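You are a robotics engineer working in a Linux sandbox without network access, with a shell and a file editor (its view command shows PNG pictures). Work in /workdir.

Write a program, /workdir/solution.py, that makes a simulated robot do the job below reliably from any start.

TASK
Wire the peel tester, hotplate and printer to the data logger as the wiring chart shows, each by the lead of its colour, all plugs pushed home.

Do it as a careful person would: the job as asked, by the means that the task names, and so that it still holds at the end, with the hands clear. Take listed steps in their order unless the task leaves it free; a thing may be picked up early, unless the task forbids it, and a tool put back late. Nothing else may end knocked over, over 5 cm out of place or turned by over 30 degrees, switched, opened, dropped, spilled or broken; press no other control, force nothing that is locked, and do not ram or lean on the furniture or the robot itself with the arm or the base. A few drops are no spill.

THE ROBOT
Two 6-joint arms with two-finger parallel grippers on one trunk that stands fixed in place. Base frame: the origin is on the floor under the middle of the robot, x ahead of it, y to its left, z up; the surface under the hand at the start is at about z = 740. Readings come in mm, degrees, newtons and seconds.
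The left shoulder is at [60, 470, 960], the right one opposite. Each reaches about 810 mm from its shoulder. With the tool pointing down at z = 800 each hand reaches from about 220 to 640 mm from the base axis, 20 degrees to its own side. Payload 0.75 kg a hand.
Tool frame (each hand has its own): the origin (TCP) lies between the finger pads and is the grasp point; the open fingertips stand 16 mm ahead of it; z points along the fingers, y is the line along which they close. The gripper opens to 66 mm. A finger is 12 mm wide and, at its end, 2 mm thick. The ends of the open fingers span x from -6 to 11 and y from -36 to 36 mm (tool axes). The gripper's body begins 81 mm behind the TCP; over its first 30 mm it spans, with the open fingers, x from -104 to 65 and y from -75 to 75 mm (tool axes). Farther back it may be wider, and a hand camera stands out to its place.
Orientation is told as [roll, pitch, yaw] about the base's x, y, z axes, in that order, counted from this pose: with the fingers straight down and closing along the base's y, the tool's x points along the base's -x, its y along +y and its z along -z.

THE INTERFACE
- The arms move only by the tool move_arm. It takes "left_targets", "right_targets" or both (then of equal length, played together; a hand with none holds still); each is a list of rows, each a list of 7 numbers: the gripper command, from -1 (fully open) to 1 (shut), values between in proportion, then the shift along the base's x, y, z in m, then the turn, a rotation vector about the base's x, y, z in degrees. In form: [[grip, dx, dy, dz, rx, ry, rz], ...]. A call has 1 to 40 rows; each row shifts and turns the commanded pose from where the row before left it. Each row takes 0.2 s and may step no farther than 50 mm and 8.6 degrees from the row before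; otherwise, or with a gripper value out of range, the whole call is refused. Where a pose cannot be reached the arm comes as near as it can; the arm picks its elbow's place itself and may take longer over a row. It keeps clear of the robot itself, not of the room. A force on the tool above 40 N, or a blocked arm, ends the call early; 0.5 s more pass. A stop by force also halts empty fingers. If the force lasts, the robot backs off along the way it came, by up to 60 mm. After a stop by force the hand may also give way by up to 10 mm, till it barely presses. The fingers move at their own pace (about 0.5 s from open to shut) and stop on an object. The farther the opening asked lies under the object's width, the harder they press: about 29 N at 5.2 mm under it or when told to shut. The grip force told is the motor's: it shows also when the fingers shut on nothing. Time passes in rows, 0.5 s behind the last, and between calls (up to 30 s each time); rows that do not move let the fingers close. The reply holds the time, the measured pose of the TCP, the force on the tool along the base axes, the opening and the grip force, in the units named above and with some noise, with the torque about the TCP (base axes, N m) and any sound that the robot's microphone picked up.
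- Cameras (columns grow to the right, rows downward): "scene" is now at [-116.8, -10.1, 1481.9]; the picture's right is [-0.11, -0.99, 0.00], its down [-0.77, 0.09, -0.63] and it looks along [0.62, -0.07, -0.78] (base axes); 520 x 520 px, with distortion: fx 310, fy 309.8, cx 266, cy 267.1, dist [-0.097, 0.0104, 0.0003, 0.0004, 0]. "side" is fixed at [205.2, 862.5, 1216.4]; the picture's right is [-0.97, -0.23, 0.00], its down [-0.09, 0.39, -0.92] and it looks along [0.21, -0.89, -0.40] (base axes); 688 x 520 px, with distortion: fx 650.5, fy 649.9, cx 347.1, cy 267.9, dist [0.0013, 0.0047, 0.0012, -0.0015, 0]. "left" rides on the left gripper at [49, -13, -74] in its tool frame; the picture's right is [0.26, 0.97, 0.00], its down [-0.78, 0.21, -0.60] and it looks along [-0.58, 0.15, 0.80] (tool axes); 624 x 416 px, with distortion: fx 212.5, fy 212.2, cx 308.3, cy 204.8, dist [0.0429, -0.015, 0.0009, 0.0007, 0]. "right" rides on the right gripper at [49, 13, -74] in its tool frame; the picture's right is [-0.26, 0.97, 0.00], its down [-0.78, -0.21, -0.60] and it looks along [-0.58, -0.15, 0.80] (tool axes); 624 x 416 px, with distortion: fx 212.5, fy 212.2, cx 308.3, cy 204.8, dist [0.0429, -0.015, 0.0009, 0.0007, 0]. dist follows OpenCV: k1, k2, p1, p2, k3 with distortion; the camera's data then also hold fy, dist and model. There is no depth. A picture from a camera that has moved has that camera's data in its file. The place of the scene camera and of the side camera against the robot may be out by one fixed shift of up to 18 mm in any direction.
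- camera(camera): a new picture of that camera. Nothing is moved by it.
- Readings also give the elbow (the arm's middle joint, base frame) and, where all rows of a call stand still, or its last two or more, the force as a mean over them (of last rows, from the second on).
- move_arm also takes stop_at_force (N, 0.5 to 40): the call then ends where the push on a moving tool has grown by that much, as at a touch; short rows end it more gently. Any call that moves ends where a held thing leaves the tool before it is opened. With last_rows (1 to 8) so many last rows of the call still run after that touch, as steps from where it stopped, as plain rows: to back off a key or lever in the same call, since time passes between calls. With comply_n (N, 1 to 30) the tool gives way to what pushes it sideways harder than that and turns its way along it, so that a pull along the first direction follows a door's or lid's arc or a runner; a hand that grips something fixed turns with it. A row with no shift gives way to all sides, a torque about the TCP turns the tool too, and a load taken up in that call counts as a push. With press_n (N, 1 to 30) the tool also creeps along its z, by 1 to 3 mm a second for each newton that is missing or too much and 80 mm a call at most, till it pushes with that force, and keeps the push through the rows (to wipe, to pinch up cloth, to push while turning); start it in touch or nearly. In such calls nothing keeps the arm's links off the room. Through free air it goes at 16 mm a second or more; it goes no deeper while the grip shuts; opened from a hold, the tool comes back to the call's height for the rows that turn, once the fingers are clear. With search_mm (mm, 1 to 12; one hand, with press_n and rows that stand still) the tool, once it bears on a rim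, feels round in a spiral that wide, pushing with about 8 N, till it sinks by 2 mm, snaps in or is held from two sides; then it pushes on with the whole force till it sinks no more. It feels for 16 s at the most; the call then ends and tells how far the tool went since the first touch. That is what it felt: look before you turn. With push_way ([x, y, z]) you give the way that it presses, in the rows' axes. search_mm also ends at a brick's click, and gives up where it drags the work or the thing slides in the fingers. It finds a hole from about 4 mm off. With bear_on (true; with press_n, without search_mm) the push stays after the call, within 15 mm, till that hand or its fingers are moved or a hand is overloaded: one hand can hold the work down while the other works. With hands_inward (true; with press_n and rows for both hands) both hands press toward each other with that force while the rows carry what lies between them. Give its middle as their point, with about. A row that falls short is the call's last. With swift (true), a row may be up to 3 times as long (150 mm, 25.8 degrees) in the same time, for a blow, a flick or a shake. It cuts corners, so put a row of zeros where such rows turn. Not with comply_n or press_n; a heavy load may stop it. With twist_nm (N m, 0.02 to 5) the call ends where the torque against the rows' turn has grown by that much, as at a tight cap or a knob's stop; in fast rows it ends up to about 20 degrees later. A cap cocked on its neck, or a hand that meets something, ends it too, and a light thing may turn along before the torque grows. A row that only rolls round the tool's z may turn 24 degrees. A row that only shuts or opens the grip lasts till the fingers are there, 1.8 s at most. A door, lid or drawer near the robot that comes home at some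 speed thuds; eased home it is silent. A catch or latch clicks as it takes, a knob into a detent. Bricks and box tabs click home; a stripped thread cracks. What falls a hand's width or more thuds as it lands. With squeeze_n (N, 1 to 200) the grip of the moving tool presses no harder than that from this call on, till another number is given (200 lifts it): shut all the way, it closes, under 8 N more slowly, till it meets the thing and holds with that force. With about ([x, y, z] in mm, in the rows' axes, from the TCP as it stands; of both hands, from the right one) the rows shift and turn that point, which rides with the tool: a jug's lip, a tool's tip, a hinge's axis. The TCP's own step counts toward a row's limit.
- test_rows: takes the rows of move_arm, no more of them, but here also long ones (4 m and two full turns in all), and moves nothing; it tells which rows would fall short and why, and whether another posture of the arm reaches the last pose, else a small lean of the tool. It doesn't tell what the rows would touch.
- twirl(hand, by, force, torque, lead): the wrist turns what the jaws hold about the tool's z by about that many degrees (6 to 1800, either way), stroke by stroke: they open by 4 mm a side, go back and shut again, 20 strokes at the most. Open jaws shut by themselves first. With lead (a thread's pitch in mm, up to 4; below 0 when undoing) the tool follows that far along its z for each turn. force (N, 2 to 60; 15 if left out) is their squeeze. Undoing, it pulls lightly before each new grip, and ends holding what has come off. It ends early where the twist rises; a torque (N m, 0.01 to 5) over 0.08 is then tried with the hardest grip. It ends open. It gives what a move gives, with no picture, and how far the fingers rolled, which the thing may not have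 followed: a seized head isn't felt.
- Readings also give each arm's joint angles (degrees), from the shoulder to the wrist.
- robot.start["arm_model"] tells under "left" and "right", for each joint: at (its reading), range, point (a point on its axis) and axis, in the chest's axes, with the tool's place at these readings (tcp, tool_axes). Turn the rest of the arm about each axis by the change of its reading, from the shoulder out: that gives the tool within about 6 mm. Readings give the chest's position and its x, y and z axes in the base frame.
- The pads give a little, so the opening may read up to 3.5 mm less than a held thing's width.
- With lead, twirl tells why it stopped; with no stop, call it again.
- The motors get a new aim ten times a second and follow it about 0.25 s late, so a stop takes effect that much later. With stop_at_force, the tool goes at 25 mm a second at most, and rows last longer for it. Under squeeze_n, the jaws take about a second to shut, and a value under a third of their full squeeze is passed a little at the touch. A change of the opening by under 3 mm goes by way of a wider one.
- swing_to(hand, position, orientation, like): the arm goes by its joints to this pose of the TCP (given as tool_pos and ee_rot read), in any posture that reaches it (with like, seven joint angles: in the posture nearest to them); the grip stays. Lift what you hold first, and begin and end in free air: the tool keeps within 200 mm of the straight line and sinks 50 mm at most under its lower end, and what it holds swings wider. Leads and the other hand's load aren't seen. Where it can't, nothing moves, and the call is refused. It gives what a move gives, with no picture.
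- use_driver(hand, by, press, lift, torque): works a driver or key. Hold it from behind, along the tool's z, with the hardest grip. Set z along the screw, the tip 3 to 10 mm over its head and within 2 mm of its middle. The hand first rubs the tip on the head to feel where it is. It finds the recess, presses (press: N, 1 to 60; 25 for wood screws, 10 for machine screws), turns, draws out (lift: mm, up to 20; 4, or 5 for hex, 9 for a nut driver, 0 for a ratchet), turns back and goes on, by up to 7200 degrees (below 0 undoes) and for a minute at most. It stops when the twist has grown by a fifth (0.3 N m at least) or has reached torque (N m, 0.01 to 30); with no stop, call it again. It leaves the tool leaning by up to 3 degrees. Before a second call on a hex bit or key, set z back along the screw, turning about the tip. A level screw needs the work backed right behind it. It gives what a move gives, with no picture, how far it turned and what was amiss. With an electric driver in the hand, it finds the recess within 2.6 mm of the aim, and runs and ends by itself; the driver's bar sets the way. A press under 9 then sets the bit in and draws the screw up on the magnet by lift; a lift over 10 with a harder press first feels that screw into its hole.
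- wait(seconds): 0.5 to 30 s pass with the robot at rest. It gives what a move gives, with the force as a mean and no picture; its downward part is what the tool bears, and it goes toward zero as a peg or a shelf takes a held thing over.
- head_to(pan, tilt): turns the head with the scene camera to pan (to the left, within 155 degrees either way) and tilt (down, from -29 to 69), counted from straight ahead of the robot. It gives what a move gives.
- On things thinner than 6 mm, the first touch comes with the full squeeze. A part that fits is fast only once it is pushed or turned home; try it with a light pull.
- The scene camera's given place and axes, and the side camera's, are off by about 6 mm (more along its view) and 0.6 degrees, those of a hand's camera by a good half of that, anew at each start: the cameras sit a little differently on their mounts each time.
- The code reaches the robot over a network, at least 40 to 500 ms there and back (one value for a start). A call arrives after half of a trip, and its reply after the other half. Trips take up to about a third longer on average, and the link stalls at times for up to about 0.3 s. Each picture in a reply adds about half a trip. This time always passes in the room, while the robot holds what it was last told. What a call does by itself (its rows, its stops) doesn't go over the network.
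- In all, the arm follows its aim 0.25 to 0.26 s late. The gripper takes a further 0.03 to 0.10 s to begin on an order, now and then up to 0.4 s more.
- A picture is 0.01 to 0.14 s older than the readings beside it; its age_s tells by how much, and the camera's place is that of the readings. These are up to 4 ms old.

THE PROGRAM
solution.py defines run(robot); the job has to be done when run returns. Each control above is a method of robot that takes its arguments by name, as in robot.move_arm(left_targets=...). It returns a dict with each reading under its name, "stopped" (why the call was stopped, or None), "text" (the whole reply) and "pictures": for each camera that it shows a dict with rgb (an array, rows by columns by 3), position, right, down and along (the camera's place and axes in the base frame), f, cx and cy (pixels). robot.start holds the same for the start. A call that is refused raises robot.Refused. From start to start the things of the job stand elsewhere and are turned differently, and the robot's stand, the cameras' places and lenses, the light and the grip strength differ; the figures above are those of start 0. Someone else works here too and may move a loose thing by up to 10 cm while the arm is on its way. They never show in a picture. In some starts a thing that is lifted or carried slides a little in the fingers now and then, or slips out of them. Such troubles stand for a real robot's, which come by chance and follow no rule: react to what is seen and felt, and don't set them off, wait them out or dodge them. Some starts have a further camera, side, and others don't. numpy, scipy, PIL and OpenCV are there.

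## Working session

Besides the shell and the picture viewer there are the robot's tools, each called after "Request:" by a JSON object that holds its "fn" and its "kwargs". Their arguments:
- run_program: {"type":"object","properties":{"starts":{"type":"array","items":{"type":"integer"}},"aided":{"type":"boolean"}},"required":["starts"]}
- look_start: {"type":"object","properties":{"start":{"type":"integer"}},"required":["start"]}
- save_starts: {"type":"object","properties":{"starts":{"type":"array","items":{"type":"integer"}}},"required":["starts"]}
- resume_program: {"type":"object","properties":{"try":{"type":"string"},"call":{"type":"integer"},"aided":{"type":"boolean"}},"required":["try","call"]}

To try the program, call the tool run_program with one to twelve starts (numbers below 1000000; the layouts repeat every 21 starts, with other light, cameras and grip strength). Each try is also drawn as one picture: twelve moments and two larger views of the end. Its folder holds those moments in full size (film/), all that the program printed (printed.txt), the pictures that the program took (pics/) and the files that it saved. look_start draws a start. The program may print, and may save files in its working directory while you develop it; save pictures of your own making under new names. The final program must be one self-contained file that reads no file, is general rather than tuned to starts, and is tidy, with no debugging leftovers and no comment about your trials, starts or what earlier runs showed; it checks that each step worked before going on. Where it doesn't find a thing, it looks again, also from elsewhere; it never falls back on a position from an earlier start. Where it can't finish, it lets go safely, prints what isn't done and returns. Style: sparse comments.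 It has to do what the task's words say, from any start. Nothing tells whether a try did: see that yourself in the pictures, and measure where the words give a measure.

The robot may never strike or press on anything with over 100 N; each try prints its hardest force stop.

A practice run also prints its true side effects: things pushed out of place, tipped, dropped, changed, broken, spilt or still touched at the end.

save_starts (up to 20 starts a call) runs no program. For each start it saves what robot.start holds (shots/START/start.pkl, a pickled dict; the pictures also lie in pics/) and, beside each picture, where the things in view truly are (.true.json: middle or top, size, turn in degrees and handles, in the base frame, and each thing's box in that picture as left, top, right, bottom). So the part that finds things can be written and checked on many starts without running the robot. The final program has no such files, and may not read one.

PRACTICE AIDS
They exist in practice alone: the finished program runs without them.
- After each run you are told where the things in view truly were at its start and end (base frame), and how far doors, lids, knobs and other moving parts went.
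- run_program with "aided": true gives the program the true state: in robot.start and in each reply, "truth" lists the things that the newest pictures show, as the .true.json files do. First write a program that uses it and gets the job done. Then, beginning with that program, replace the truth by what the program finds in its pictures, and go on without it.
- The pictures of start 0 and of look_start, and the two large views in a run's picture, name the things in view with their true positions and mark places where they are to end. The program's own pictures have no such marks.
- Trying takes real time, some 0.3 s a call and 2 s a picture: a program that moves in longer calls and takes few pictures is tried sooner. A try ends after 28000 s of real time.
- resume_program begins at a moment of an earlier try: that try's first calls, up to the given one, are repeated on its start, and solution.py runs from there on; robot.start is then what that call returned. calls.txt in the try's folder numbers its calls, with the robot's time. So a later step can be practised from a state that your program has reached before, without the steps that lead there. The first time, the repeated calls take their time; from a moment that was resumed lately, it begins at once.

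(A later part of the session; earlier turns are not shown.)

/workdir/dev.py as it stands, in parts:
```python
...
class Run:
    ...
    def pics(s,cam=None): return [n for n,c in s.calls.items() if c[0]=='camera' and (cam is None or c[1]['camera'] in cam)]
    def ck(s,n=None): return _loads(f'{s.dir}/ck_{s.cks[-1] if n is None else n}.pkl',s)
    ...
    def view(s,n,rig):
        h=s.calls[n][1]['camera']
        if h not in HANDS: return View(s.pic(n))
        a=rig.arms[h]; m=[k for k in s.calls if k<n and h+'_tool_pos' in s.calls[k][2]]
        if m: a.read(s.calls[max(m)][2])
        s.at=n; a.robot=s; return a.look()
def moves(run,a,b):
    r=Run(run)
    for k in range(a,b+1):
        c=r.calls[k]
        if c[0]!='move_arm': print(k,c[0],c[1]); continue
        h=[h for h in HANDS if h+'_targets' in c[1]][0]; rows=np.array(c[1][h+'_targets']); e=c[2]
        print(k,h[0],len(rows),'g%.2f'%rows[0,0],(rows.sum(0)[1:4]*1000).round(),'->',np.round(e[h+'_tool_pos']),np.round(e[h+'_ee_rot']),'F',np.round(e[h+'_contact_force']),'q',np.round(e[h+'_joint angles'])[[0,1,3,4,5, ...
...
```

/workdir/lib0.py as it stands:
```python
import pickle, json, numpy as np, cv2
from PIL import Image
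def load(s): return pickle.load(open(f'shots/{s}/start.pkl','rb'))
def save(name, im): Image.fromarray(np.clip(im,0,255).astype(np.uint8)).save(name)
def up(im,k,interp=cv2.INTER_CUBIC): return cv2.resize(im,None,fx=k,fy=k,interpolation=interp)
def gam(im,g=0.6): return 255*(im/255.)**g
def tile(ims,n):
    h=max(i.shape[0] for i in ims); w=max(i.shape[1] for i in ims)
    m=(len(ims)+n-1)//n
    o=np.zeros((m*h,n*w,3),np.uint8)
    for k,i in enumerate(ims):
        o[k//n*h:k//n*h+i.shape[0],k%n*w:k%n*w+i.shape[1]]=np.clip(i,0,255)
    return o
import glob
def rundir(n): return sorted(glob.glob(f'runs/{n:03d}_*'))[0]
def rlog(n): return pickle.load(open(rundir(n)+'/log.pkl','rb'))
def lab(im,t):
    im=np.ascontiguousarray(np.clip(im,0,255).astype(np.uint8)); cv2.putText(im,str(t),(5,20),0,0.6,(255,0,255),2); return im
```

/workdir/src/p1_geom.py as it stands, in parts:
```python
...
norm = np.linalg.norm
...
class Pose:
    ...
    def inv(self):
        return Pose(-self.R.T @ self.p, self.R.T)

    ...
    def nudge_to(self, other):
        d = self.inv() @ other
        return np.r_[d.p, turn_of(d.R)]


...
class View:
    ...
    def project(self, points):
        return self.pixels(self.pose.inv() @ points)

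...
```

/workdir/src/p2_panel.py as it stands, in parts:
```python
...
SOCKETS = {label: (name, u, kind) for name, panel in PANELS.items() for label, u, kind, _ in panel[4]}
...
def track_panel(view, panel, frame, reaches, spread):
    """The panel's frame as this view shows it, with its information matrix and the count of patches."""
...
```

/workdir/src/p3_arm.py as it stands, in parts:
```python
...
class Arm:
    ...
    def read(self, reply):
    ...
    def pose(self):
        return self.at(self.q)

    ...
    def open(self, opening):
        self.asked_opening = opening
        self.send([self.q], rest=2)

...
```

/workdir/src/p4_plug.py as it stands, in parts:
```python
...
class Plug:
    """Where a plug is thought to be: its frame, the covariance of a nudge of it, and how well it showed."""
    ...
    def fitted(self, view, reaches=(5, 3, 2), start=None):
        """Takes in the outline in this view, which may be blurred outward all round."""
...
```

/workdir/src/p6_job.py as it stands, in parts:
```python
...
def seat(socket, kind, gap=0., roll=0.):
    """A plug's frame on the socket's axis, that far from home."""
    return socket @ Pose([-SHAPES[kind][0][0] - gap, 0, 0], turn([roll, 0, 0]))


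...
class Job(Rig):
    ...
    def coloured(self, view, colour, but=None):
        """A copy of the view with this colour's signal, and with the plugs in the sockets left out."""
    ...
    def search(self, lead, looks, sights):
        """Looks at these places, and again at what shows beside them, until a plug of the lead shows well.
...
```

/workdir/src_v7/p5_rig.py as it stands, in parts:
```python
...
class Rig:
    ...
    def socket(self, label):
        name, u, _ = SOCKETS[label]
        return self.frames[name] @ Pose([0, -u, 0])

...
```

```bash
cd /workdir && ls runs/031_start210/ | head -30; cat gv.py; cat src/p4_plug.py
```

```text
calls.pkl
calls.txt
ck_114.pkl
ck_133.pkl
ck_149.pkl
ck_197.pkl
ck_211.pkl
ck_228.pkl
ck_245.pkl
ck_263.pkl
ck_276.pkl
ck_293.pkl
ck_307.pkl
ck_326.pkl
ck_339.pkl
ck_372.pkl
ck_405.pkl
ck_445.pkl
ck_459.pkl
ck_47.pkl
ck_486.pkl
ck_499.pkl
ck_535.pkl
ck_568.pkl
ck_588.pkl
ck_603.pkl
ck_616.pkl
ck_63.pkl
ck_635.pkl
ck_648.pkl
exec(open('dev.py').read())
import re
ims=[]
for d in sorted(glob.glob('runs/%s*'%sys.argv[1])):
    r=Run(d[5:]); log=open(d+'/log.txt').read(); job=r.ck(); gaps={}
    for m in re.finditer(r'\[(\d+)\] +gap ([A-Z]+(?: \d)?) (\d+) (\S+) (\S+) \[(.*?)\]',log): gaps[m[2]]=(int(m[1]),float(m[6].split()[0]),float(m[5]))
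    print(d[5:],' '.join('%s:%.1f'%(k.replace(' ',''),-v[1]) for k,v in gaps.items()), 'pops',sum(str(c[2].get('heard')).count('pop') for c in r.calls.values()),'thuds',sum(str(c[2].get('heard')).count('thud') for c in r.calls.values()),'stops',[(n,str(c[2]['stopped'])[25:60]) for n,c in r.calls.items() if c[2].get('stopped')])
    for l in ('NET','DATA'):
        if l not in gaps: continue
        v=r.view(gaps[l][0],job); c=v.project(job.socket(l)@[-8,0,0]); im=cv2.getRectSubPix(v.rgb,(100,80),(float(c[0]),float(c[1])))
        ims.append(lab(up(im*min(2,130/np.median(im)),2),d[-3:]+l))
save('v/a.png',tile(ims,8))

# ---------------------------------------------------------------- plugs

# A plug's frame: origin in the middle of its body, x toward its tip. Half sizes of the body and of the tip.
SHAPES = {'jack': ((13.4, 6, 6), (7, 1.75, 1.75)), 'barrel': ((13.8, 6.5, 6.5), (5, 2.75, 2.75)),
          'net': ((13.3, 7.5, 6), (6.5, 6, 4))}
# A twist in its lead can stand a square plug on one edge, so that the fingers get it across the corners.
EDGED = {kind: kind + ' on edge' for kind in ('jack', 'barrel')}
SHAPES.update({edged: SHAPES[kind] for kind, edged in EDGED.items()})
# Span of hues and usual saturation.
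COLOURS = {'red': (-22, 10, 0.6), 'orange': (11, 34, 0.68), 'yellow': (35, 75, 0.62), 'green': (105, 175, 0.4),
           'blue': (-165, -115, 0.62), 'black': None}
CORNERS = np.array(list(itertools.product((1, -1), repeat=3)), float)


@functools.lru_cache
def plug_parts(kind):
    """Point clouds of the rounded body, the strain relief and the tip."""
    body, tip = SHAPES[kind]
    ball = np.array([p for p in itertools.product((0, 0.5, 1), repeat=3) if max(p) == 1])
    ball /= norm(ball, axis=1)[:, None]
    ring = np.array([turn([a, 0, 0])[:, 1] for a in range(0, 360, 20)])
    roll = turn([45 * (kind in EDGED.values()), 0, 0])
    return ((CORNERS[:, None] * (np.array(body) + 2.6 * (ball - 1))).reshape(-1, 3) @ roll,
            np.r_[4 * ring - [body[0], 0, 0], 3 * ring - [body[0] + 11, 0, 0]],
            CORNERS * tip + [body[0] + tip[0], 0, 0])


def table_grid(row, step, height=0.):
    """Points over the table in front of the row of instruments."""
    x, y = np.meshgrid(np.arange(-330, 20, step), np.arange(-620, 620, step), indexing='ij')
    return row @ np.stack([x, y, np.full(x.shape, TABLE + height - row.p[2])], -1)


def balanced(view, row):
    """The picture in units of the table's grey."""
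    uv = view.project(table_grid(row, 6)[7:-5])
    seen = view.at(uv)[view.at(uv, view.free) > 0.99]
    if len(seen) < 100:
        seen = view.rgb[view.free > 0]
    return view.rgb / (np.median(seen, axis=0) + 1).astype(np.float32)


def strands(view, row, grid):
    """How surely something thin lies over each point of the grid."""
    top = view.at(view.project(grid), balanced(view, row))
    bare = cv2.medianBlur(np.clip(100 * top, 0, 255).astype(np.uint8), 31) / 100
    return np.clip(5 * np.abs(top - bare).max(2) - 0.6, 0, 1)


def tint(rgb, colour):
    """How surely each pixel shows the colour, from 0 to about 1, and a measure of it that mixes linearly."""
    light = rgb.max(-1)
    r, g, b = np.moveaxis(rgb, -1, 0)
    x, y = r - (g + b) / 2, 0.866 * (g - b)
    saturation = np.hypot(x, y) / (0.85 * light + 0.2)
    if colour == 'black':
        return np.clip(-np.log(0.85 * light + 0.1) - 2 * np.maximum(saturation - 0.12, 0), 0, 2), -light
    hue, (low, high, usual) = np.degrees(np.arctan2(y, x)), COLOURS[colour]
    way = turn([0, 0, (low + high) / 2])[:, 0].tolist()
    return np.clip(np.minimum(hue - low, high - hue) / 5 + 0.5, 0, 1) * saturation / usual, way[0] * x + way[1] * y


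@functools.lru_cache
def plug_kernel(yaw):
    """Weights on a 2 mm grid that answer to a plug's body, bare beside and ahead, with its lead behind."""
    grid = np.stack(np.meshgrid(*[2. * np.arange(-20, 21)] * 2, indexing='ij'), -1) @ turn([0, 0, yaw])[:2, :2]
    kernel = np.zeros((41, 41))
    for weight, x, y, half_x, half_y in ((1, 0, 0, 11, 5.5), (-0.7, 0, 15, 13, 3), (-0.3, 21, 0, 3, 6),
                                         (0.3, -25, 0, 8, 2.5), (-0.3, -25, 12, 8, 3)):
        patch = np.clip((half_x - abs(grid[..., 0] - x)) / 2 + 0.5, 0, 1) * np.clip(
            (half_y - abs(abs(grid[..., 1]) - y)) / 2 + 0.5, 0, 1)
        kernel += weight * patch / patch.sum()
    return kernel.astype(np.float32)


def spot_plugs(view, row, count):
    """Scores and frames of what looks most like plugs on the table."""
    grid = table_grid(row, 2, 7)
    uv = view.project(grid)
    free = (view.at(uv, view.free) > 0.99) & (norm(grid - view.pose.p, axis=2) < view.range) & (abs(grid[..., 1]) < 660)
    image = cv2.morphologyEx(np.minimum(view.at(uv, view.signal), 1.2), cv2.MORPH_TOPHAT, np.ones((1, 125), np.uint8))
    yaws = range(0, 360, 15)
    scores = np.array([cv2.filter2D(image, -1, plug_kernel(yaw), borderType=cv2.BORDER_REPLICATE) for yaw in yaws])
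    best = scores.max(0) * cv2.erode(free.astype(np.uint8), np.ones((7, 7), np.uint8))
    best[:12] = best[-14:] = 0
    found = []
    for _ in range(count):
        _, top, _, (j, i) = cv2.minMaxLoc(best)
        if top < 0.15:
            break
        yaw = yaws[scores[:, i, j].argmax()]
        cv2.ellipse(best, (j, i), (5, 17), -yaw, 0, 360, 0, -1)
        found.append((top, level(grid[i, j], heading(row.R[:, 0]) + yaw)))
    return found


def outline(view, frame, kind):
    """Points of the plug that lie on its outline in this view, their pixels and the outward normals."""
    to_camera = view.pose.inv() @ frame
    parts = plug_parts(kind)
    flat = [view.pixels(to_camera @ part).astype(np.float32) for part in parts]
    rims = [cv2.convexHull(uv, returnPoints=False).ravel() for uv in flat]
    tip_in_front = to_camera.inv().p[0] > SHAPES[kind][0][0]
    spacing = cv2.arcLength(flat[0][rims[0]], True) / 90 + 1e-3
    found = []
    for k, others in ((0, (1, 2) if tip_in_front else (1,)), (1, (0,))):
        loop = np.r_[rims[k], rims[k][0]]
        run = np.r_[0, np.cumsum(norm(np.diff(flat[k][loop], axis=0), axis=1))]
        spots = np.linspace(0, run[-1], int(np.clip(run[-1] / spacing, 8, 90)), endpoint=False)
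        points = np.array([np.interp(spots, run, axis) for axis in parts[k][loop].T]).T
        uv = view.pixels(to_camera @ points)
        along = np.roll(uv, -1, 0) - np.roll(uv, 1, 0)
        normals = along[:, ::-1] * [1, -1] / (norm(along, axis=1)[:, None] + 1e-9)
        keep = np.ones(len(uv), bool) if k == 0 else points[:, 0] > parts[1][:, 0].min() + 1
        for other in others:
            keep &= [cv2.pointPolygonTest(flat[other][rims[other]], tuple(p), True) < -1.5 for p in uv]
        found.append((points[keep], uv[keep], normals[keep]))
    return [np.concatenate(x) for x in zip(*found)]


def lead_side(view, frame, shifts=0.):
    """How much more of the colour shows behind the plug than ahead of it."""
    line = np.outer(np.arange(21, 30, 2), [1, 0, 0])
    behind, ahead = (view.at(view.project(frame @ (k * line)) + shifts, view.signal) for k in (-1, 1))
    return (np.minimum(behind, 0.8) - np.minimum(ahead, 0.8)).mean(-1)


def match_plug(view, frames, kind, reach):
    """Slides each frame's outline over the picture. Gives the frame, moved in its plane, that fits best."""
    best = (-np.inf, frames[0])
    shifts = np.stack(np.meshgrid(*[np.arange(-reach, reach + 1, 1.5)] * 2), -1).reshape(-1, 1, 2)
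    for frame in frames:
        _, uv, normals = outline(view, frame, kind)
        if len(uv) < 20:
            continue
        uv, normals = uv[::2] + shifts, normals[::2]
        fall = view.at(uv - 1.8 * normals, view.signal) - view.at(uv + 1.8 * normals, view.signal)
        score = (np.clip(fall, -0.3, 0.6) * (view.at(uv, view.free) > 0.99)).mean(1)
        score += 0.15 * lead_side(view, frame, shifts)
        if score.max() > best[0]:
            slopes = (view.slopes(view.pose.inv() @ frame.p) @ view.pose.R.T @ frame.R)[:, :2]
            best = (score.max(), frame @ Pose([*np.linalg.lstsq(slopes, shifts[score.argmax(), 0], rcond=0.1)[0], 0]))
    return best[1]


def edges(view, frame, kind, reach):
    """Looks for the plug's edge across its outline. Gives points, normals, edge pixels and the share found."""
    points, uv, normals = outline(view, frame, kind)
    if len(points) < 20:
        return points[:0], normals[:0], uv[:0], 0.
    steps = np.arange(-reach - 2.5, reach + 2.6, 0.5)
    profile = view.at(uv[:, None] + steps[:, None] * normals[:, None], view.signal)
    fall = (profile[:, :-2] - profile[:, 2:])[:, 3:-3]
    contrast = profile[:, :-8] - profile[:, 8:]
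    offsets = steps[4:-4]
    merit = fall * np.clip(contrast / (profile[:, :-8] + 0.05) / 0.6, 0, 1) * (1 - 0.5 * (offsets / reach) ** 2)
    peaks = fall[:, 1:-1] >= np.maximum(fall[:, :-2], fall[:, 2:])
    rows, best = np.arange(len(uv)), 1 + (merit[:, 1:-1] * peaks).argmax(1)
    before, peak, after = (fall[rows, best + k] for k in (-1, 0, 1))
    offset = offsets[best] + 0.25 * np.clip((after - before) / np.maximum(2 * peak - before - after, 1e-3), -1, 1)
    good = (contrast[rows, best] > 0.18) & peaks[rows, best - 1]
    for _ in range(2):
        mix = view.at(uv[:, None] + (offset[:, None] + np.linspace(-2, 2, 9))[..., None] * normals[:, None], view.linear)
        inside, outside = mix[:, 0], mix[:, -1]
        offset += np.clip(4.5 * (mix.mean(1) - (inside + outside) / 2) / np.maximum(inside - outside, 0.03), -0.7, 0.7)
    pixels = uv + offset[:, None] * normals
    good &= view.at(pixels, view.free) > 0.99
    return points[good], normals[good], pixels[good], np.mean(good & (np.abs(offset) < 1.2))


class Plug:
    """Where a plug is thought to be: its frame, the covariance of a nudge of it, and how well it showed."""

    def __init__(self, kind, frame, cover, share=0.):
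        self.kind, self.frame, self.share = kind, frame, share
        self.cover = np.diag(np.square(cover, dtype=float)) if np.ndim(cover) == 1 else cover

    def loosened(self, spread):
        return Plug(self.kind, self.frame, self.cover + np.diag(np.square(spread)), self.share)

    def seen_from(self, pose):
        return Plug(self.kind, pose.inv() @ self.frame, self.cover, self.share)

    def drawn_to(self, frame, spread):
        """Takes in that the plug lies at frame, within spread."""
        gain = self.cover @ np.linalg.inv(self.cover + np.diag(np.square(spread)))
        return Plug(self.kind, self.frame.nudged(gain @ self.frame.nudge_to(frame)), self.cover - gain @ self.cover,
                    self.share)

    def fitted(self, view, reaches=(5, 3, 2), start=None):
        """Takes in the outline in this view, which may be blurred outward all round."""
        frame, prior = start or self.frame, np.eye(7) / 0.6 ** 2
        prior[:6, :6] = np.linalg.inv(self.cover)
        for reach in reaches:
            points, normals, pixels, _ = edges(view, frame, self.kind, reach)
            if len(points) < 12:
                return Plug(self.kind, self.frame, self.cover)
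            blur = 0.
            for scale in (reach, reach / 2, reach / 3):
                to_camera = view.pose.inv() @ frame
                c = to_camera @ points
                miss = ((pixels - view.pixels(c)) * normals).sum(1) - blur
                J = np.c_[(normals[:, None] @ view.slopes(c) @ to_camera.R @ motion_slopes(points))[:, 0], np.ones(len(c))]
                JW = J.T / (1 + (miss / scale) ** 2 / 2) ** 2 / view.doubt ** 2
                step = np.linalg.solve(JW @ J + prior, JW @ miss + prior @ np.r_[frame.nudge_to(self.frame), -blur])
                frame, blur = frame.nudged(step[:6]), blur + step[6]
        share = min(1, view.doubt * edges(view, frame, self.kind, 2)[3])
        return Plug(self.kind, frame, np.linalg.inv(JW @ J + prior)[:6, :6], share)


def lying(frame, kind):
    return level([*frame.p[:2], TABLE + SHAPES[kind][0][2]], heading(frame.R[:, 0]))


def loose_plugs(view, row, kind):
    """What may be plugs on the table in a near view, best first."""
    plugs = []
    for _, guess in spot_plugs(view, row, 5):
        guess = lying(guess, kind)
        guesses = [guess.nudged([0, 0, 0, 0, 0, a + b]) for a in (0, 180) for b in (-24, -12, 0, 12, 24)]
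        guess = match_plug(view, guesses, kind, 15)
        plug = Plug(kind, guess, [10, 10, 2.5, 8, 6, 15]).fitted(view)
        if lead_side(view, plug.frame) > 0.15 and filling(view, plug) > 0.5 and -315 < (row.inv() @ plug.frame.p)[0] < -5:
            # A knot of lead can have a plug's outline, the more so from afar, but it has no bright tip.
            tip = view.at(view.project(plug.frame @ lattice(range(14, 25), range(-4, 5), (-2, 0, 2))), view.shine)
            plug.share += 0.7 * np.clip(np.log(np.percentile(tip, 90) + 0.05), -0.5, 0.3)
            plug.share -= max(0, norm(plug.frame.p - view.pose.p) - 150) / 250
            plugs.append(plug)
    plugs.sort(key=lambda plug: -plug.share)
    return [plug for i, plug in enumerate(plugs) if all(norm(plug.frame.p - other.frame.p) > 11 for other in plugs[:i])]


def lattice(*axes):
    return np.stack(np.meshgrid(*axes, indexing='ij'), -1).reshape(-1, 3).astype(float)


def filling(view, plug):
    """The share of the plug's body that shows its colour."""
    uv = view.project(plug.frame @ lattice(range(-11, 12, 2), (-3.5, 0, 3.5), (-3, 0, 3)))
    return np.mean(view.at(uv, view.signal) > 0.4)


def best_strand(view, frames):
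    """The frame behind which a lead shows best, if there is one."""
    behind = lattice(range(-20, -3, 2), (0, -6, 6), (-3,))
    uv = view.project(np.array([frame @ behind for frame in frames]))
    signal = (np.minimum(view.at(uv, view.signal), 1) * view.at(uv, view.free)).reshape(len(frames), -1, 3)
    scores = signal.mean(1) @ [1, -0.5, -0.5]
    return frames[scores.argmax()] if scores.max() > 0.15 else None


def trace_lead(view, start):
    """Level frames along the lead behind start, each pointing toward it."""
    frames = [lying(start, 'jack')]
    for _ in range(18):
        frame = best_strand(view, [frames[-1].nudged([0, 0, 0, 0, 0, a]) for a in range(-20, 21, 4)])
        if frame is None:
            break
        frames.append(frame @ Pose([-8, 0, 0]))
    return frames
```

```bash
cd /workdir && for s in 210 213 230 215; do echo $s; grep -h "push\|shove" runs/031_start$s/log.txt | sed 's/  */ /g' | cut -c1-160 | grep -B1 "HEATER\|TRAVEL\|OUT 2\|LOAD" | grep -v "^--"; done
```

```text
210
[159] shove 5 False 4.81 8.00 [-10.6 4.2 -1.2]
[160] push left TRAVEL 0 False [-2.99 0.6 -0.24] [ 1.67 0.15 -3.2 ] 0 98.48 10.80
[170] shove 5 False 4.56 8.00 [-14.4 6.2 2.6]
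[171] push left TRAVEL 1 False [-3.51 1.49 1.74] [ 0.42 -0.2 -1.05] 0 98.46 10.80
[188] shove 12 False 13.88 28.00 [-29.6 8.6 0.5]
[189] push left TRAVEL 2 False [-3.28 1.36 -0.73] [10.44 0.34 -3.7 ] 0 96.49 10.90
[225] shove 9 True 13.60 12.00 [-18.2 6.4 2.7]
[226] push left TRAVEL 0 True [-1.8 0.92 0.67] [12.77 0.4 0.59] 0 96.36 10.70
[260] shove 10 True 11.50 16.00 [-18.7 -10.3 2.8]
[261] push right OUT 2 0 True [-2.5 -0.91 0.28] [ 9.65 0.47 -1.02] 14 72.17 12.10
[290] shove 9 True 11.48 16.00 [-19.2 -7.1 1.3]
[291] push right HEATER 0 True [-2.78 -0.65 0.57] [9.74 0.12 0.24] 0 94.41 12.10
[780] shove 10 True 15.13 8.00 [-15.8 3.6 4.7]
[781] push left LOAD 0 True [-3.07 0.48 0.23] [13.43 0.35 -0.41] 0 102.41 10.80
213
[127] shove 11 True 17.01 12.00 [-20.6 4.1 4.9]
[128] push left LOAD 0 True [-3.72 0.65 0.7 ] [13.78 0.07 -0.38] 0 97.97 10.80
[251] shove 10 True 15.80 12.00 [-19.5 5.5 3.7]
[252] push left TRAVEL 0 True [-3.54 1.39 -0.28] [13.26 0.49 -0.26] 0 93.21 11.10
[284] shove 11 True 12.50 16.00 [-15.8 -9.8 0.8]
[285] push right OUT 2 0 True [-2.89 -1.36 -0.72] [10.33 0.96 -0.66] 21 73.83 12.00
[315] shove 9 True 12.25 12.00 [-14.6 -4.3 1.3]
[316] push right HEATER 0 True [-3.34 -0.42 0.41] [10.4 0.34 -0.7 ] 0 91.02 12.00
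230
[246] shove 11 True 15.91 16.00 [-22.6 3.6 2.4]
[247] push left TRAVEL 0 True [-2.95 1.07 1.1 ] [13.24 -0.02 -0.53] 0 104.06 10.60
[277] shove 9 True 11.98 12.00 [-19.4 -10.5 4.7]
[278] push right HEATER 0 True [-3.24 -0.67 0.25] [8.57 0.27 0.61] 0 77.10 11.70
[323] shove 10 True 11.19 20.00 [-21.5 -16. 3.3]
[324] push right OUT 2 0 True [-2.4 -0.46 -0.15] [ 9.01 1.02 -1.55] 35 61.46 11.60
[555] shove 12 True 15.43 16.00 [-20.5 1.3 0.7]
[556] push left LOAD 0 True [-2.02 1.35 0.57] [14.06 0.5 -0.97] 0 106.25 10.40
215
[184] shove 10 True 15.38 16.00 [-20. 4.9 1.9]
[185] push left TRAVEL 0 True [-2.74 0.69 -0.35] [13.66 -0.45 -1.06] 0 111.96 10.80
[287] shove 9 True 11.69 16.00 [-15.5 -13.8 3.9]
[288] push right OUT 2 0 True [-3.02 -1.08 0.74] [8.68 0.37 0.28] 14 70.95 12.10
[318] shove 10 True 13.22 12.00 [-15.5 -6.9 4.8]
[319] push right HEATER 0 True [-3.32 -0.13 -0.13] [ 9.71 -0.21 -0.2 ] 0 98.87 11.80
[629] shove 12 True 16.63 16.00 [-20.8 2.9 1.6]
[630] push left LOAD 0 True [-2.95 1.03 0.32] [13.88 0.03 -1.8 ] 0 115.52 10.80
```

```bash
cd /workdir && cat > gp1.py <<'E'
exec(open('dev.py').read())
def track(run,label,colour,a):
    r=Run(run); job=r.ck(); kind=SOCKETS[label][2]; out=[]
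    for n in r.pics(('left','right')):
        if n<a: continue
        v=r.view(n,job); home=seat(job.socket(label),kind)
        c=v.pose.inv()@home.p
        if c[2]<30 or norm(c)>330: continue
        uv=v.project(home.p)
        if not (20<uv[0]<600 and 20<uv[1]<400): continue
        name=SOCKETS[label][0]
        fr,_,cnt=track_panel(v,job.panels[name],job.frames[name],(4,2),(2,2,2,.3,.3,.3))
        home=seat(fr@Pose([0,-SOCKETS[label][1],0]),kind)
        sh=job.coloured(v,colour,label)
        p=Plug(kind,home,[4,.7,.7,15,1,1]).fitted(sh,(9,5,3,2))
        if p.share>0.5: out.append('%d:%.1f(%.1f,%d)'%(n,-home.nudge_to(p.frame)[0],p.share,cnt))
    print(run,label,' '.join(out))
track('031_start210','HEATER','orange',291)
track('031_start230','HEATER','orange',278)
track('031_start230','OUT 2','orange',324)
track('031_start213','TRAVEL','blue',252)
E
python3 gp1.py; python3 - <<'E'
exec(open('/workdir/dev.py').read())
moves('031_start210',282,296)
moves('031_start213',243,257)
E
```

```text
031_start210 HEATER 297:-1.5(1.0,10) 304:-0.4(0.5,5) 307:-0.3(0.8,5) 330:-1.9(1.0,10) 332:0.1(0.8,3) 450:2.5(1.0,6) 459:3.3(1.0,3) 607:3.0(1.0,4) 786:3.6(0.8,4) 788:3.5(1.0,8) 790:3.9(1.0,8) 792:3.5(1.0,6) 794:3.8(1.0,9) 796:3.7(1.0,8) 798:3.7(1.0,5)
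031_start230 HEATER 286:0.3(0.5,1) 330:-2.7(1.0,7) 339:2.2(1.0,4) 359:2.2(1.0,5) 361:-1.8(0.6,5) 369:1.2(1.0,6) 443:-1.9(1.0,10) 561:2.4(0.8,3) 563:1.9(1.0,8) 565:2.0(1.0,8) 567:1.6(1.0,6)
031_start230 OUT 2 369:0.5(0.9,11) 405:1.0(1.0,3) 454:0.4(0.9,6) 506:0.9(0.9,5) 567:0.9(0.9,9) 572:1.8(0.7,14) 574:0.9(0.8,12) 576:0.7(0.7,12)
031_start213 TRAVEL 322:-1.5(1.0,10) 355:-1.0(1.0,7) 407:0.0(1.0,9) 428:1.3(1.0,8) 461:-0.4(1.0,8) 587:1.9(0.7,5) 589:1.8(1.0,8) 591:1.9(1.0,8) 593:2.0(1.0,9) 595:2.0(1.0,10) 597:2.4(1.0,9)
282 r 3 g1.00 [ 2. -0. -0.] -> [ 504. -270.  787.] [  4. -13.  -9.] F [-5. -1.  0.] q [26. 33. 97. -6. 36. 38.] 12.1  
283 r 3 g1.00 [ 2.  1. -0.] -> [ 506. -270.  787.] [  4. -13.  -9.] F [-5. -3.  3.] q [26. 34. 97. -6. 37. 38.] 12.1  
284 r 3 g1.00 [ 2.  1. -0.] -> [ 507. -270.  787.] [  4. -13.  -9.] F [-7. -4.  2.] q [26. 34. 96. -6. 37. 38.] 12.1  
285 r 3 g1.00 [4. 0. 3.] -> [ 509. -270.  787.] [  4. -12.  -9.] F [-10.  -4.   2.] q [25. 34. 96. -5. 38. 38.] 12.1  
286 r 3 g1.00 [ 2. -0. -0.] -> [ 509. -270.  787.] [  4. -12.  -9.] F [-11.  -4.   3.] q [25. 34. 96. -5. 38. 38.] 12.1  
287 r 3 g1.00 [ 4. -0.  3.] -> [ 510. -270.  787.] [  4. -12.  -9.] F [-12.  -4.   2.] q [25. 34. 95. -5. 38. 38.] 12.1  
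288 r 3 g1.00 [ 4. -0.  3.] -> [ 511. -269.  787.] [  4. -12.  -9.] F [-16.  -5.  -1.] q [25. 35. 95. -5. 38. 38.] 12.1  
289 r 3 g1.00 [ 4. -0.  3.] -> [ 514. -270.  787.] [  4. -13.  -9.] F [-14.  -4.  -2.] q [25. 35. 95. -5. 38. 38.] 12.1 snap 
290 r 3 g1.00 [ 3. -0.  0.] -> [ 515. -270.  787.] [  4. -12.  -9.] F [-19.  -7.   1.] q [25. 35. 94. -5. 38. 37.] 12.1  
291 r 3 g1.00 [-16.   2.  -6.] -> [ 515. -270.  787.] [  4. -12.  -9.] F [-1.  1.  5.] q [25. 35. 94. -5. 38. 37.] 12.1  
292 r 2 g0.30 [0. 0. 0.] -> [ 515. -270.  787.] [  4. -12.  -9.] F [ 1.  0. -0.] q [25. 35. 94. -5. 38. 38.] 22.7  
293 r 4 g0.30 [-5.  5. 58.] -> [ 507. -267.  834.] [  5. -12.  -9.] F [-0. -1. -3.] q [26. 29. 95. -4. 44. 36.] 22.7  
294 r 9 g0.30 [-194. -219.  119.] -> [ 322. -481.  970.] [ 6. -1. -6.] F [4. 0. 0.] q [ -7. -16. 124.   6.  71.  -3.] 22.7  
295 camera {'camera': 'scene'}
296 r 10 g-1.00 [  46.  225. -159.] -> [ 367. -256.  813.] [  4. -17.  15.] F [0. 0. 2.] q [ 36.  13. 128.  -8.  21.  27.] 65.7  
243 l 3 g1.00 [ 3. -1. -0.] -> [506. 280. 786.] [ -0. -13.   2.] F [-5.  1.  2.] q [ 26.  34.  97. -10.  38.  35.] 11.1  
244 l 3 g1.00 [ 3. -1. -0.] -> [508. 280. 786.] [ -0. -13.   3.] F [-8.  2.  4.] q [25. 34. 96. -9. 39. 35.] 11.1  
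245 l 3 g1.00 [ 2.  0. -0.] -> [509. 280. 786.] [ -0. -13.   3.] F [-7.  3.  2.] q [25. 34. 96. -9. 39. 35.] 11.1  
246 l 3 g1.00 [ 2.  0. -0.] -> [511. 280. 785.] [ -0. -13.   3.] F [-8.  3.  3.] q [25. 35. 95. -9. 39. 35.] 11.1  
247 l 3 g1.00 [ 2.  0. -0.] -> [511. 280. 785.] [ -0. -13.   3.] F [-10.   4.   6.] q [25. 35. 95. -9. 39. 35.] 11.1  
248 l 3 g1.00 [4. 0. 3.] -> [512. 280. 786.] [ -0. -12.   3.] F [-12.   5.   5.] q [25. 35. 95. -9. 40. 34.] 11.1  
249 l 3 g1.00 [4. 0. 3.] -> [513. 280. 786.] [ -0. -12.   3.] F [-15.   5.   4.] q [25. 35. 94. -9. 40. 34.] 11.1  
250 l 3 g1.00 [4. 0. 3.] -> [516. 279. 785.] [ -0. -13.   3.] F [-13.   4.   1.] q [25. 35. 94. -9. 40. 34.] 11.1 snap 
251 l 3 g1.00 [3. 0. 0.] -> [518. 280. 785.] [  0. -12.   3.] F [-20.   6.   4.] q [25. 36. 93. -9. 40. 34.] 11.1  
252 l 3 g1.00 [-13.  -2.  -4.] -> [517. 280. 785.] [  0. -12.   3.] F [-1.  1.  3.] q [25. 36. 93. -9. 40. 34.] 11.1  
253 l 2 g0.33 [0. 0. 0.] -> [517. 280. 785.] [  0. -12.   3.] F [ 1. -1. -0.] q [25. 36. 93. -9. 40. 34.] 21.9  
254 l 4 g0.33 [-5. -5. 58.] -> [511. 277. 833.] [ -0. -12.   2.] F [ 1. -0. -2.] q [25. 30. 93. -8. 46. 32.] 21.9  
255 l 9 g0.33 [-204.  210.  123.] -> [315. 484. 972.] [-4.  1.  1.] F [ 4.  0. -0.] q [ -6. -16. 124.   4.  74.  -7.] 21.9  
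256 camera {'camera': 'scene'}
257 r 11 g-1.00 [ 156.  266. -157.] -> [ 464. -230.  808.] [ -1. -17.  24.] F [-3. -1.  1.] q [ 32.  27. 105.  -7.  31.  15.] 65.6  
```

```bash
cd /workdir && grep -l "reseat" runs/*/log.txt; grep -h "reseat" runs/*/log.txt | head -30; for f in runs/0[12][0-9]*/log.txt; do grep -H "  gap" $f | sed 's/  */ /g' | awk -F'[][]' '{split($4,a," "); if (a[1]<-1.25) print}' | cut -c1-130; done | head -70
```

```text
runs/016_start3/log.txt
runs/016_start4/log.txt
runs/016_start6/log.txt
runs/019_start108/log.txt
runs/019_start110/log.txt
runs/019_start111/log.txt
runs/019_start113/log.txt
runs/019_start114/log.txt
runs/019_start115/log.txt
runs/019_start116/log.txt
runs/019_start117/log.txt
[365] checkpoint reseat
[374]  reseat HEATER 11.90 [-1.07 0.75 -0.68] [ 3.43 0.08 -0.56]
[379]  reseat HEATER 11.60 [4.13 1.46 1.84] [ 1.56 0.99 -3.96]
[385]  reseat PROBE 10.60 [-0.61 1.01 -1.07] [ 1.32 0.93 -1.29]
[391]  reseat NET 14.90 [-1.74 1.04 -1.57] [ 2.63 1.5 -0.43]
[396]  reseat NET 14.90 [ 2.28 1.01 -3. ] [ 1.14 1.68 -2.44]
[402]  reseat OUT 2 11.80 [ 2.87 -0.67 1.84] [ 3.43 1.47 -2.44]
[407]  reseat OUT 2 11.80 [ 2.92 0.84 -0.88] [ 1.27 1.66 -3.05]
[414]  reseat OUT 1 11.60 [3.  2.69 1.61] [ 1.85 -3.48 -5.47]
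[420]  reseat CH 3 11.00 [ 1.1  0.58 -0.54] [ 0.91 -1.61 -1.36]
[426]  reseat CH 2 10.90 [ 1.12 0.07 -2.86] [ 0.92 -1.17 -1.73]
[432]  reseat CH 1 10.90 [ 0.61 -0.17 -3.71] [ 1.26 -1.39 -1.42]
[438]  reseat MOTOR 12.00 [ 1.03 0.77 -3.54] [ 1.32 -0.95 -1.71]
[444]  reseat TRAVEL 10.70 [ 1.63 0.18 -1.77] [ 1.14 -1.04 -0.94]
[450]  reseat LOAD 10.50 [ 1.49 0.58 -0.39] [ 0.73 -0.64 -0.94]
[496] checkpoint reseat
[505]  reseat HEATER 11.70 [ 0.24 0.8 -0.79] [ 1.02 0.38 -0.65]
[511]  reseat PROBE 10.80 [-1.85 1.14 0.26] [ 1.48 1.04 -0.92]
[517]  reseat NET 14.90 [-1.14 0.97 -2.4 ] [ 1.46 1.46 -0.9 ]
[523]  reseat OUT 2 11.70 [ 0.56 0.46 -0.78] [ 1.23 0.94 -1.22]
[536]  reseat CH 3 11.00 [2.52 2.09 1.18] [ 1.57 -2.02 -3.56]
[542]  reseat CH 2 11.10 [ 2.72 1.  -1.2 ] [ 0.71 -1.45 -2.23]
[548]  reseat CH 1 10.90 [-0.2  0.98 -1.44] [ 0.98 -0.85 -0.94]
[554]  reseat MOTOR 11.70 [-0.2  0.45 -2.58] [ 1.12 -1.08 -1.04]
[560]  reseat TRAVEL 10.90 [ 0.2  1.42 -0.16] [ 1.05 -0.19 -0.92]
[566]  reseat LOAD 10.50 [2.5 0.97 0.43] [ 0.72 -0.5 -1.41]
[613] checkpoint reseat
[622]  reseat HEATER 11.60 [0.56 0.57 0.83] [ 1.09 0.3 -0.58]
[628]  reseat PROBE 10.60 [-2.33 1.04 -0.02] [ 1.3  1.21 -1.08]
[634]  reseat NET 14.90 [-1.18 0.66 -1.75] [ 1.47 1.29 -1.01]
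runs/025_start156/log.txt:[739] gap CH 3 0 1.00 0.79 [-1.57 0.63 -0.18 9.6 0.51 0.88]
runs/025_start160/log.txt:[688] gap CH 2 0 1.00 1 [-1.66 -0.12 0.14 -8.55 -0.14 0.88]
runs/025_start160/log.txt:[858] gap CH 2 0 1.00 1 [-1.4 0.01 0.08 -7.68 -0.1 0.79]
runs/025_start160/log.txt:[1070] gap CH 2 0 1.00 1 [-1.6 -0.24 0.11 -8.86 -0.12 0.76]
runs/025_start163/log.txt:[576] gap HEATER 0 1.00 1 [-1.26 1.29 0.14 0.26 0.25 -1.74]
runs/025_start164/log.txt:[731] gap DATA 0 1.00 0.98 [-1.56 0.08 0.39 1.2 -0.26 0.16]
runs/026_start173/log.txt:[741] gap LOAD 0 1.00 0.99 [-1.41 0.11 0.03 3.07 -0.21 0.3 ]
runs/026_start178/log.txt:[541] gap NET 0 1.00 0.99 [-1.97 1.57 0.52 0.87 -0.25 -2.68]
runs/026_start180/log.txt:[854] gap DATA 0 1.00 0.96 [-1.55 1.78 0.47 1.95 0.12 -3.49]
runs/026_start187/log.txt:[795] gap PROBE 0 1.00 1 [-1.34 0.76 0.16 0.98 0.02 -1.04]
runs/027_start170/log.txt:[984] gap CH 1 0 1.00 0.76 [-1.27 0.28 -0.01 3.61 0.1 -0. ]
runs/028_start173/log.txt:[997] gap MOTOR 0 1.00 0.16 [-3.13 1.42 1. 1.58 -0.16 0.17]
```

```bash
cd /workdir && grep -n "pops" src/*.py | cut -c1-150; grep -H "  gap" runs/0[23][0-9]*/log.txt | sed 's/  */ /g' | python3 -c "
import sys,re,collections,numpy as np
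D=collections.defaultdict(list)
for l in sys.stdin:
    m=re.search(r'gap ([A-Z]+(?: \d)?) (\d+) (\S+) (\S+) \[(.*?)\]',l)
    if not m: continue
    g=-float(m[5].split()[0])
    if int(m[2]) or float(m[3])<0.7 or float(m[4])<0.7: print(l.strip()[5:110])
    else: D[m[1]].append(g)
for k,v in D.items(): print(k,len(v),np.percentile(v,[0,10,50,90,100]).round(2))
"
```

```text
src/p3_arm.py:57:        self.asked_opening, self.pops, self.blocked = 66., 0, False
src/p3_arm.py:69:        self.pops += str(reply.get('heard')).count('pop')
src/p6_job.py:673:        loose = sum(arm.pops for arm in self.arms.values())
src/p6_job.py:675:            arm.pops = 0
021_start114/log.txt:[322] gap HEATER 1 0.00 0.00 [0. 0. 0. 0. 0. 0.]
024_start126/log.txt:[581] gap DATA 0 0.68 0.78 [ 0.29 0.85 0.28 3.56 -0.1 -0.35]
024_start133/log.txt:[975] gap OUT 2 0 1.00 0.62 [-0.09 -0.86 0.02 6.52 0.16 0.43]
024_start135/log.txt:[734] gap OUT 1 0 0.99 0.25 [ 2.27 -0.74 -0.11 16.45 -0.18 -0.27]
024_start135/log.txt:[736] gap OUT 1 0 0.84 0.63 [ 1.77 -0.04 0.04 12.54 -0.03 -0.07]
025_start154/log.txt:[595] gap OUT 1 0 1.00 0.58 [ 1.82 0.04 -0.12 -2.7 0.03 -0.21]
025_start156/log.txt:[736] gap OUT 1 0 0.69 1 [ 0.78 0.62 0.16 -8.04 0.38 -1.64]
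025_start161/log.txt:[839] gap OUT 1 0 1.00 0.44 [ 1.45 0.36 -0.06 5.02 -0.07 0.01]
025_start161/log.txt:[848] gap MOTOR 0 1.00 0.69 [ 1.47 0.39 -0.06 -0.17 0.02 0.11]
025_start162/log.txt:[614] gap OUT 1 0 0.43 0.81 [ 1.07 -0.31 0.04 -12.93 0.19 -1.02]
025_start162/log.txt:[616] gap OUT 1 0 0.48 0.45 [ 0.75 0.28 -0.05 -10.82 0.05 0.67]
026_start169/log.txt:[672] gap OUT 1 0 0.37 0.70 [ 1.83 -0.08 0.01 -4.16 -0.07 0.52]
026_start169/log.txt:[674] gap OUT 1 0 1.00 0.56 [ 2.59 0.35 -0.1 -5.71 0.03 -0.07]
026_start172/log.txt:[621] gap OUT 1 0 0.67 0.64 [ 0.73 0.01 0.04 -11.85 0.09 -0.63]
026_start172/log.txt:[701] gap OUT 1 0 0.81 0.62 [ 1.71 -0.11 -0.01 -7.22 0.03 -0.24]
026_start176/log.txt:[530] gap OUT 1 0 0.44 0.49 [ 1.21 0.13 -0.04 7.37 -0.12 -0.7 ]
026_start176/log.txt:[532] gap OUT 1 0 0.68 0.49 [ 1.05 0.13 -0.12 -19.32 -0.12 -0.87]
027_start170/log.txt:[979] gap CH 3 0 1.00 0.52 [-0.78 -0.69 -0.01 3.68 0.1 0.32]
028_start173/log.txt:[993] gap MOTOR 0 0.00 0.00 [0. 0. 0. 0. 0. 0.]
028_start173/log.txt:[995] gap MOTOR 0 0.00 0.00 [0. 0. 0. 0. 0. 0.]
028_start173/log.txt:[997] gap MOTOR 0 1.00 0.16 [-3.13 1.42 1. 1.58 -0.16 0.17]
031_start210/log.txt:[788] gap HEATER 1 1.00 0.99 [-3.73 -0.1 -0.06 -4.77 -0.18 1.03]
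031_start210/log.txt:[790] gap HEATER 1 1.00 1 [-3.48 -0.38 0.14 -7.07 0.35 0.65]
031_start210/log.txt:[792] gap HEATER 1 1.00 1 [-3.83 -0.18 -0.1 -5.07 -0.23 0.87]
031_start216/log.txt:[501] gap OUT 1 0 0.68 0.94 [ 1.5 -0.36 -0.05 -7.71 0.22 -0.6 ]
031_start230/log.txt:[570] gap OUT 2 0 1.00 0.51 [-1.92 -0.68 0.03 -0.03 0.09 0.69]
DATA 45 [-0.07  0.14  0.57  0.89  1.56]
NET 44 [0.02 0.19 0.53 0.95 1.97]
OUT 2 45 [-0.73 -0.25  0.12  0.45  0.88]
OUT 1 34 [-1.94 -1.57 -1.07 -0.68 -0.45]
MOTOR 47 [-1.99 -1.85 -0.79 -0.6  -0.36]
HEATER 46 [-0.46 -0.14  0.08  0.67  1.94]
PROBE 40 [-0.21  0.18  0.51  1.03  1.34]
CH 3 42 [-0.14  0.42  0.7   1.09  1.57]
CH 2 47 [-0.06  0.21  0.57  0.84  1.66]
CH 1 47 [-0.12  0.14  0.44  0.9   1.27]
TRAVEL 46 [-0.21  0.12  0.34  0.72  2.33]
LOAD 45 [-0.05  0.24  0.5   0.94  1.44]
```

```bash
cd /workdir && cat runs/031_start212/log.txt | sed 's/  */ /g' | cut -c1-170; cat fl1.py; head -40 runs/031_start213/log.txt | sed 's/  */ /g' | cut -c1-150
```

```text
[5] discover DATA LOGGER 0.78 23 24 [522.44 -97.59 800.05] [ 0.44 -4.2 -7.09]
[7] survey left 20 True
[7] sight DATA LOGGER 24 [ 0.58 5.65 -1.53 0.85 -0.13 -0.15]
[9] survey left 60 True
[9] sight DATA LOGGER 16 [ 0.16 4.36 -1.77 0.05 -0.16 0.15]
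[11] survey left 60 True
[11] sight DATA LOGGER 24 [ 1.15 0.95 0.26 0.11 -0.47 0.18]
[13] survey left 190 True
[13] sight DATA LOGGER 6 [ 0.14 0.45 0.29 0.04 0.26 -0.03]
[13] discover PEEL TESTER 0.85 15 15 [522.09 216.06 775.41] [-0.04 -0.05 -2.53]
[13] discover HOTPLATE 0.77 4 11 [525.66 228.52 773.81] [-1.16 2.93 -5.6 ]
[13] discover PRINTER 0.72 1 7 [553.29 213.75 760.04] [8.86 8.97 1.71]
[15] survey left 290 True
[15] sight PEEL TESTER 15 [-0.03 0.69 0.12 0. 0.06 -0.04]
[15] discover HOTPLATE 0.76 3 11 [528.69 229.14 772.41] [-1.29 8.87 -6.62]
[15] discover PRINTER 0.72 2 7 [526.3 204.09 772.26] [-0.03 -0.17 -2.3 ]
[17] survey left 380 True
[17] sight PEEL TESTER 5 [-0.09 0.73 0.07 0.21 -0.08 0.58]
[17] discover HOTPLATE 0.70 1 11 [522.22 225.47 775. ] [ 0.01 -0. -2.38]
[17] discover PRINTER 0.64 1 7 [523.9 250.57 774.82] [ 0.2 0.02 -2.38]
[19] survey left 300 True
[19] sight PEEL TESTER 15 [-0.38 0.94 0.11 0. -0.07 -0.05]
[19] discover HOTPLATE 0.77 3 11 [526.74 231.88 770.1 ] [-1.42 4.08 -4.28]
[19] discover PRINTER 0.72 2 7 [527.07 201.06 768.25] [15.94 1.44 12.66]
[19] survey left 330 False
[26] discover DATA LOGGER 0.58 11 24 [536.88 -6.42 776.03] [ 1.06 -0.28 -0.54]
[30] Traceback (most recent call last):
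 File "solution.py", line 1898, in harness
 else: main(r)
 ~~~~^^^
 File "solution.py", line 1907, in main
 job.find_instruments()
 ~~~~~~~~~~~~~~~~~~~~^^
 File "solution.py", line 1100, in find_instruments
 self.survey(arm, shift)
 ~~~~~~~~~~~^^^^^^^^^^^^
 File "solution.py", line 1081, in survey
 self.find_logger(arm)
 ~~~~~~~~~~~~~~~~^^^^^
 File "solution.py", line 1077, in find_logger
 raise Trouble('the data logger was not found')
<run_path>.Trouble: the data logger was not found

[30] wall 75.34 in calls 38.95
exec(open('dev.py').read())
r=Run('031_start212')
P=Panel(LOGGER)
row=level([537.5,-50,775],0)
print(open(r.dir+'/log.txt').read().count('discover'), [l[:100] for l in open(r.dir+'/log.txt') if 'LOGGER' in l][-3:])
for n in (22,24,28):
    v=View(r.pic(n))
    for deps,rolls,yaws in (((-15,0,15),(-5,0,5),(-5,0,5)),(range(-45,46,15),(-10,-5,0,5,10),(-10,-5,0,5,10))):
        t=time.time(); s,f=search_panel(v,P,row,160,deps,rolls,yaws); f2,_,c=track_panel(v,P,f,(8,4,2),[20,20,20,6,6,6]); print(n,round(s,2),f.p,turn_of(f.R),c,f2.p,turn_of(f2.R),round(time.time()-t,1))
[5] discover DATA LOGGER 0.79 24 24 [550.21 36.17 771.26] [1.59 2.26 4.25]
[7] survey left 20 True
[7] sight DATA LOGGER 24 [ 2.13 -8.55 -0.84 -0.46 -0.38 0.01]
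[9] survey left 60 True
[9] sight DATA LOGGER 16 [ 1.1 0.92 -0.08 0.18 0.15 0.2 ]
[11] survey left 60 True
[11] sight DATA LOGGER 24 [-2.86 1.08 -2.75 0.03 0.8 -0.15]
[13] survey left 190 True
[13] sight DATA LOGGER 6 [-0.26 0.36 -1.38 0.14 0.46 0.09]
[13] discover PEEL TESTER 0.85 15 15 [548.51 303.04 774.91] [0.04 0.07 1.04]
[13] discover HOTPLATE 0.77 3 11 [550.27 315.03 774. ] [-1.56 3.25 -2.55]
[13] discover PRINTER 0.71 1 7 [579.37 302.51 760.14] [8.3 9.69 5.05]
[15] survey left 290 True
[15] sight PEEL TESTER 15 [ 0.21 0.18 -0.66 0.09 0.24 0.03]
[15] discover HOTPLATE 0.75 2 11 [558.07 316.86 769.83] [-0.34 -0. 0.16]
[15] discover PRINTER 0.71 2 7 [553.75 290.76 771.36] [ 0.13 -0.16 1.19]
[17] survey left 380 True
[17] sight PEEL TESTER 6 [-0.08 0.38 -0.95 0.25 0.06 0.35]
[17] discover HOTPLATE 0.71 1 11 [548.47 311.73 773.94] [0.01 0. 1.21]
[17] discover PRINTER 0.65 1 7 [548.67 336.81 773.7 ] [0.19 0.03 1.21]
[19] survey left 300 True
[19] sight PEEL TESTER 14 [-0.46 0.85 -0.3 0.14 0.36 0. ]
[19] discover HOTPLATE 0.76 3 11 [553.46 318.18 768.88] [-1.4 4.57 -0.64]
[19] discover PRINTER 0.72 2 7 [554.18 286.62 768.4 ] [16.2 1.83 16. ]
[21] survey left 330 True
[21] sight DATA LOGGER 9 [-2.56 1.51 1.56 -0.29 0.33 -0.19]
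[21] sight PEEL TESTER 15 [-0.57 -0.38 -0.16 -0.33 0.32 -0.08]
[21] discover HOTPLATE 0.77 4 11 [551.02 310.45 770.49] [2.36 2.46 3.52]
[21] discover PRINTER 0.71 2 7 [531.38 300.23 792.24] [ 8.24 -6.28 6.5 ]
[24] discover DATA LOGGER 0.67 24 24 [548.66 0.68 794.83] [ 1.95 -3.03 -1.84]
[26] survey right 20 True
[26] sight DATA LOGGER 24 [-0.15 2.32 -0.38 0.14 -0.17 0.15]
[28] survey right 60 True
[28] sight DATA LOGGER 16 [ 0.76 -0.76 -0.13 -0.13 -0.01 -0.21]
[30] survey right 60 True
[30] sight DATA LOGGER 18 [ 0.31 -1.57 -1.38 -0.65 -0.05 -0.27]
[32] survey right 190 True
[32] sight DATA LOGGER 6 [-0.33 -0.38 0.43 -0.04 -0.46 -0.11]
[32] discover HOTPLATE 0.85 11 11 [ 542.29 -228.23 775.24] [0.26 0.14 0.13]
[32] discover PRINTER 0.60 1 7 [ 549.4 -264.4 771.34] [0. 0. 5.86]
```

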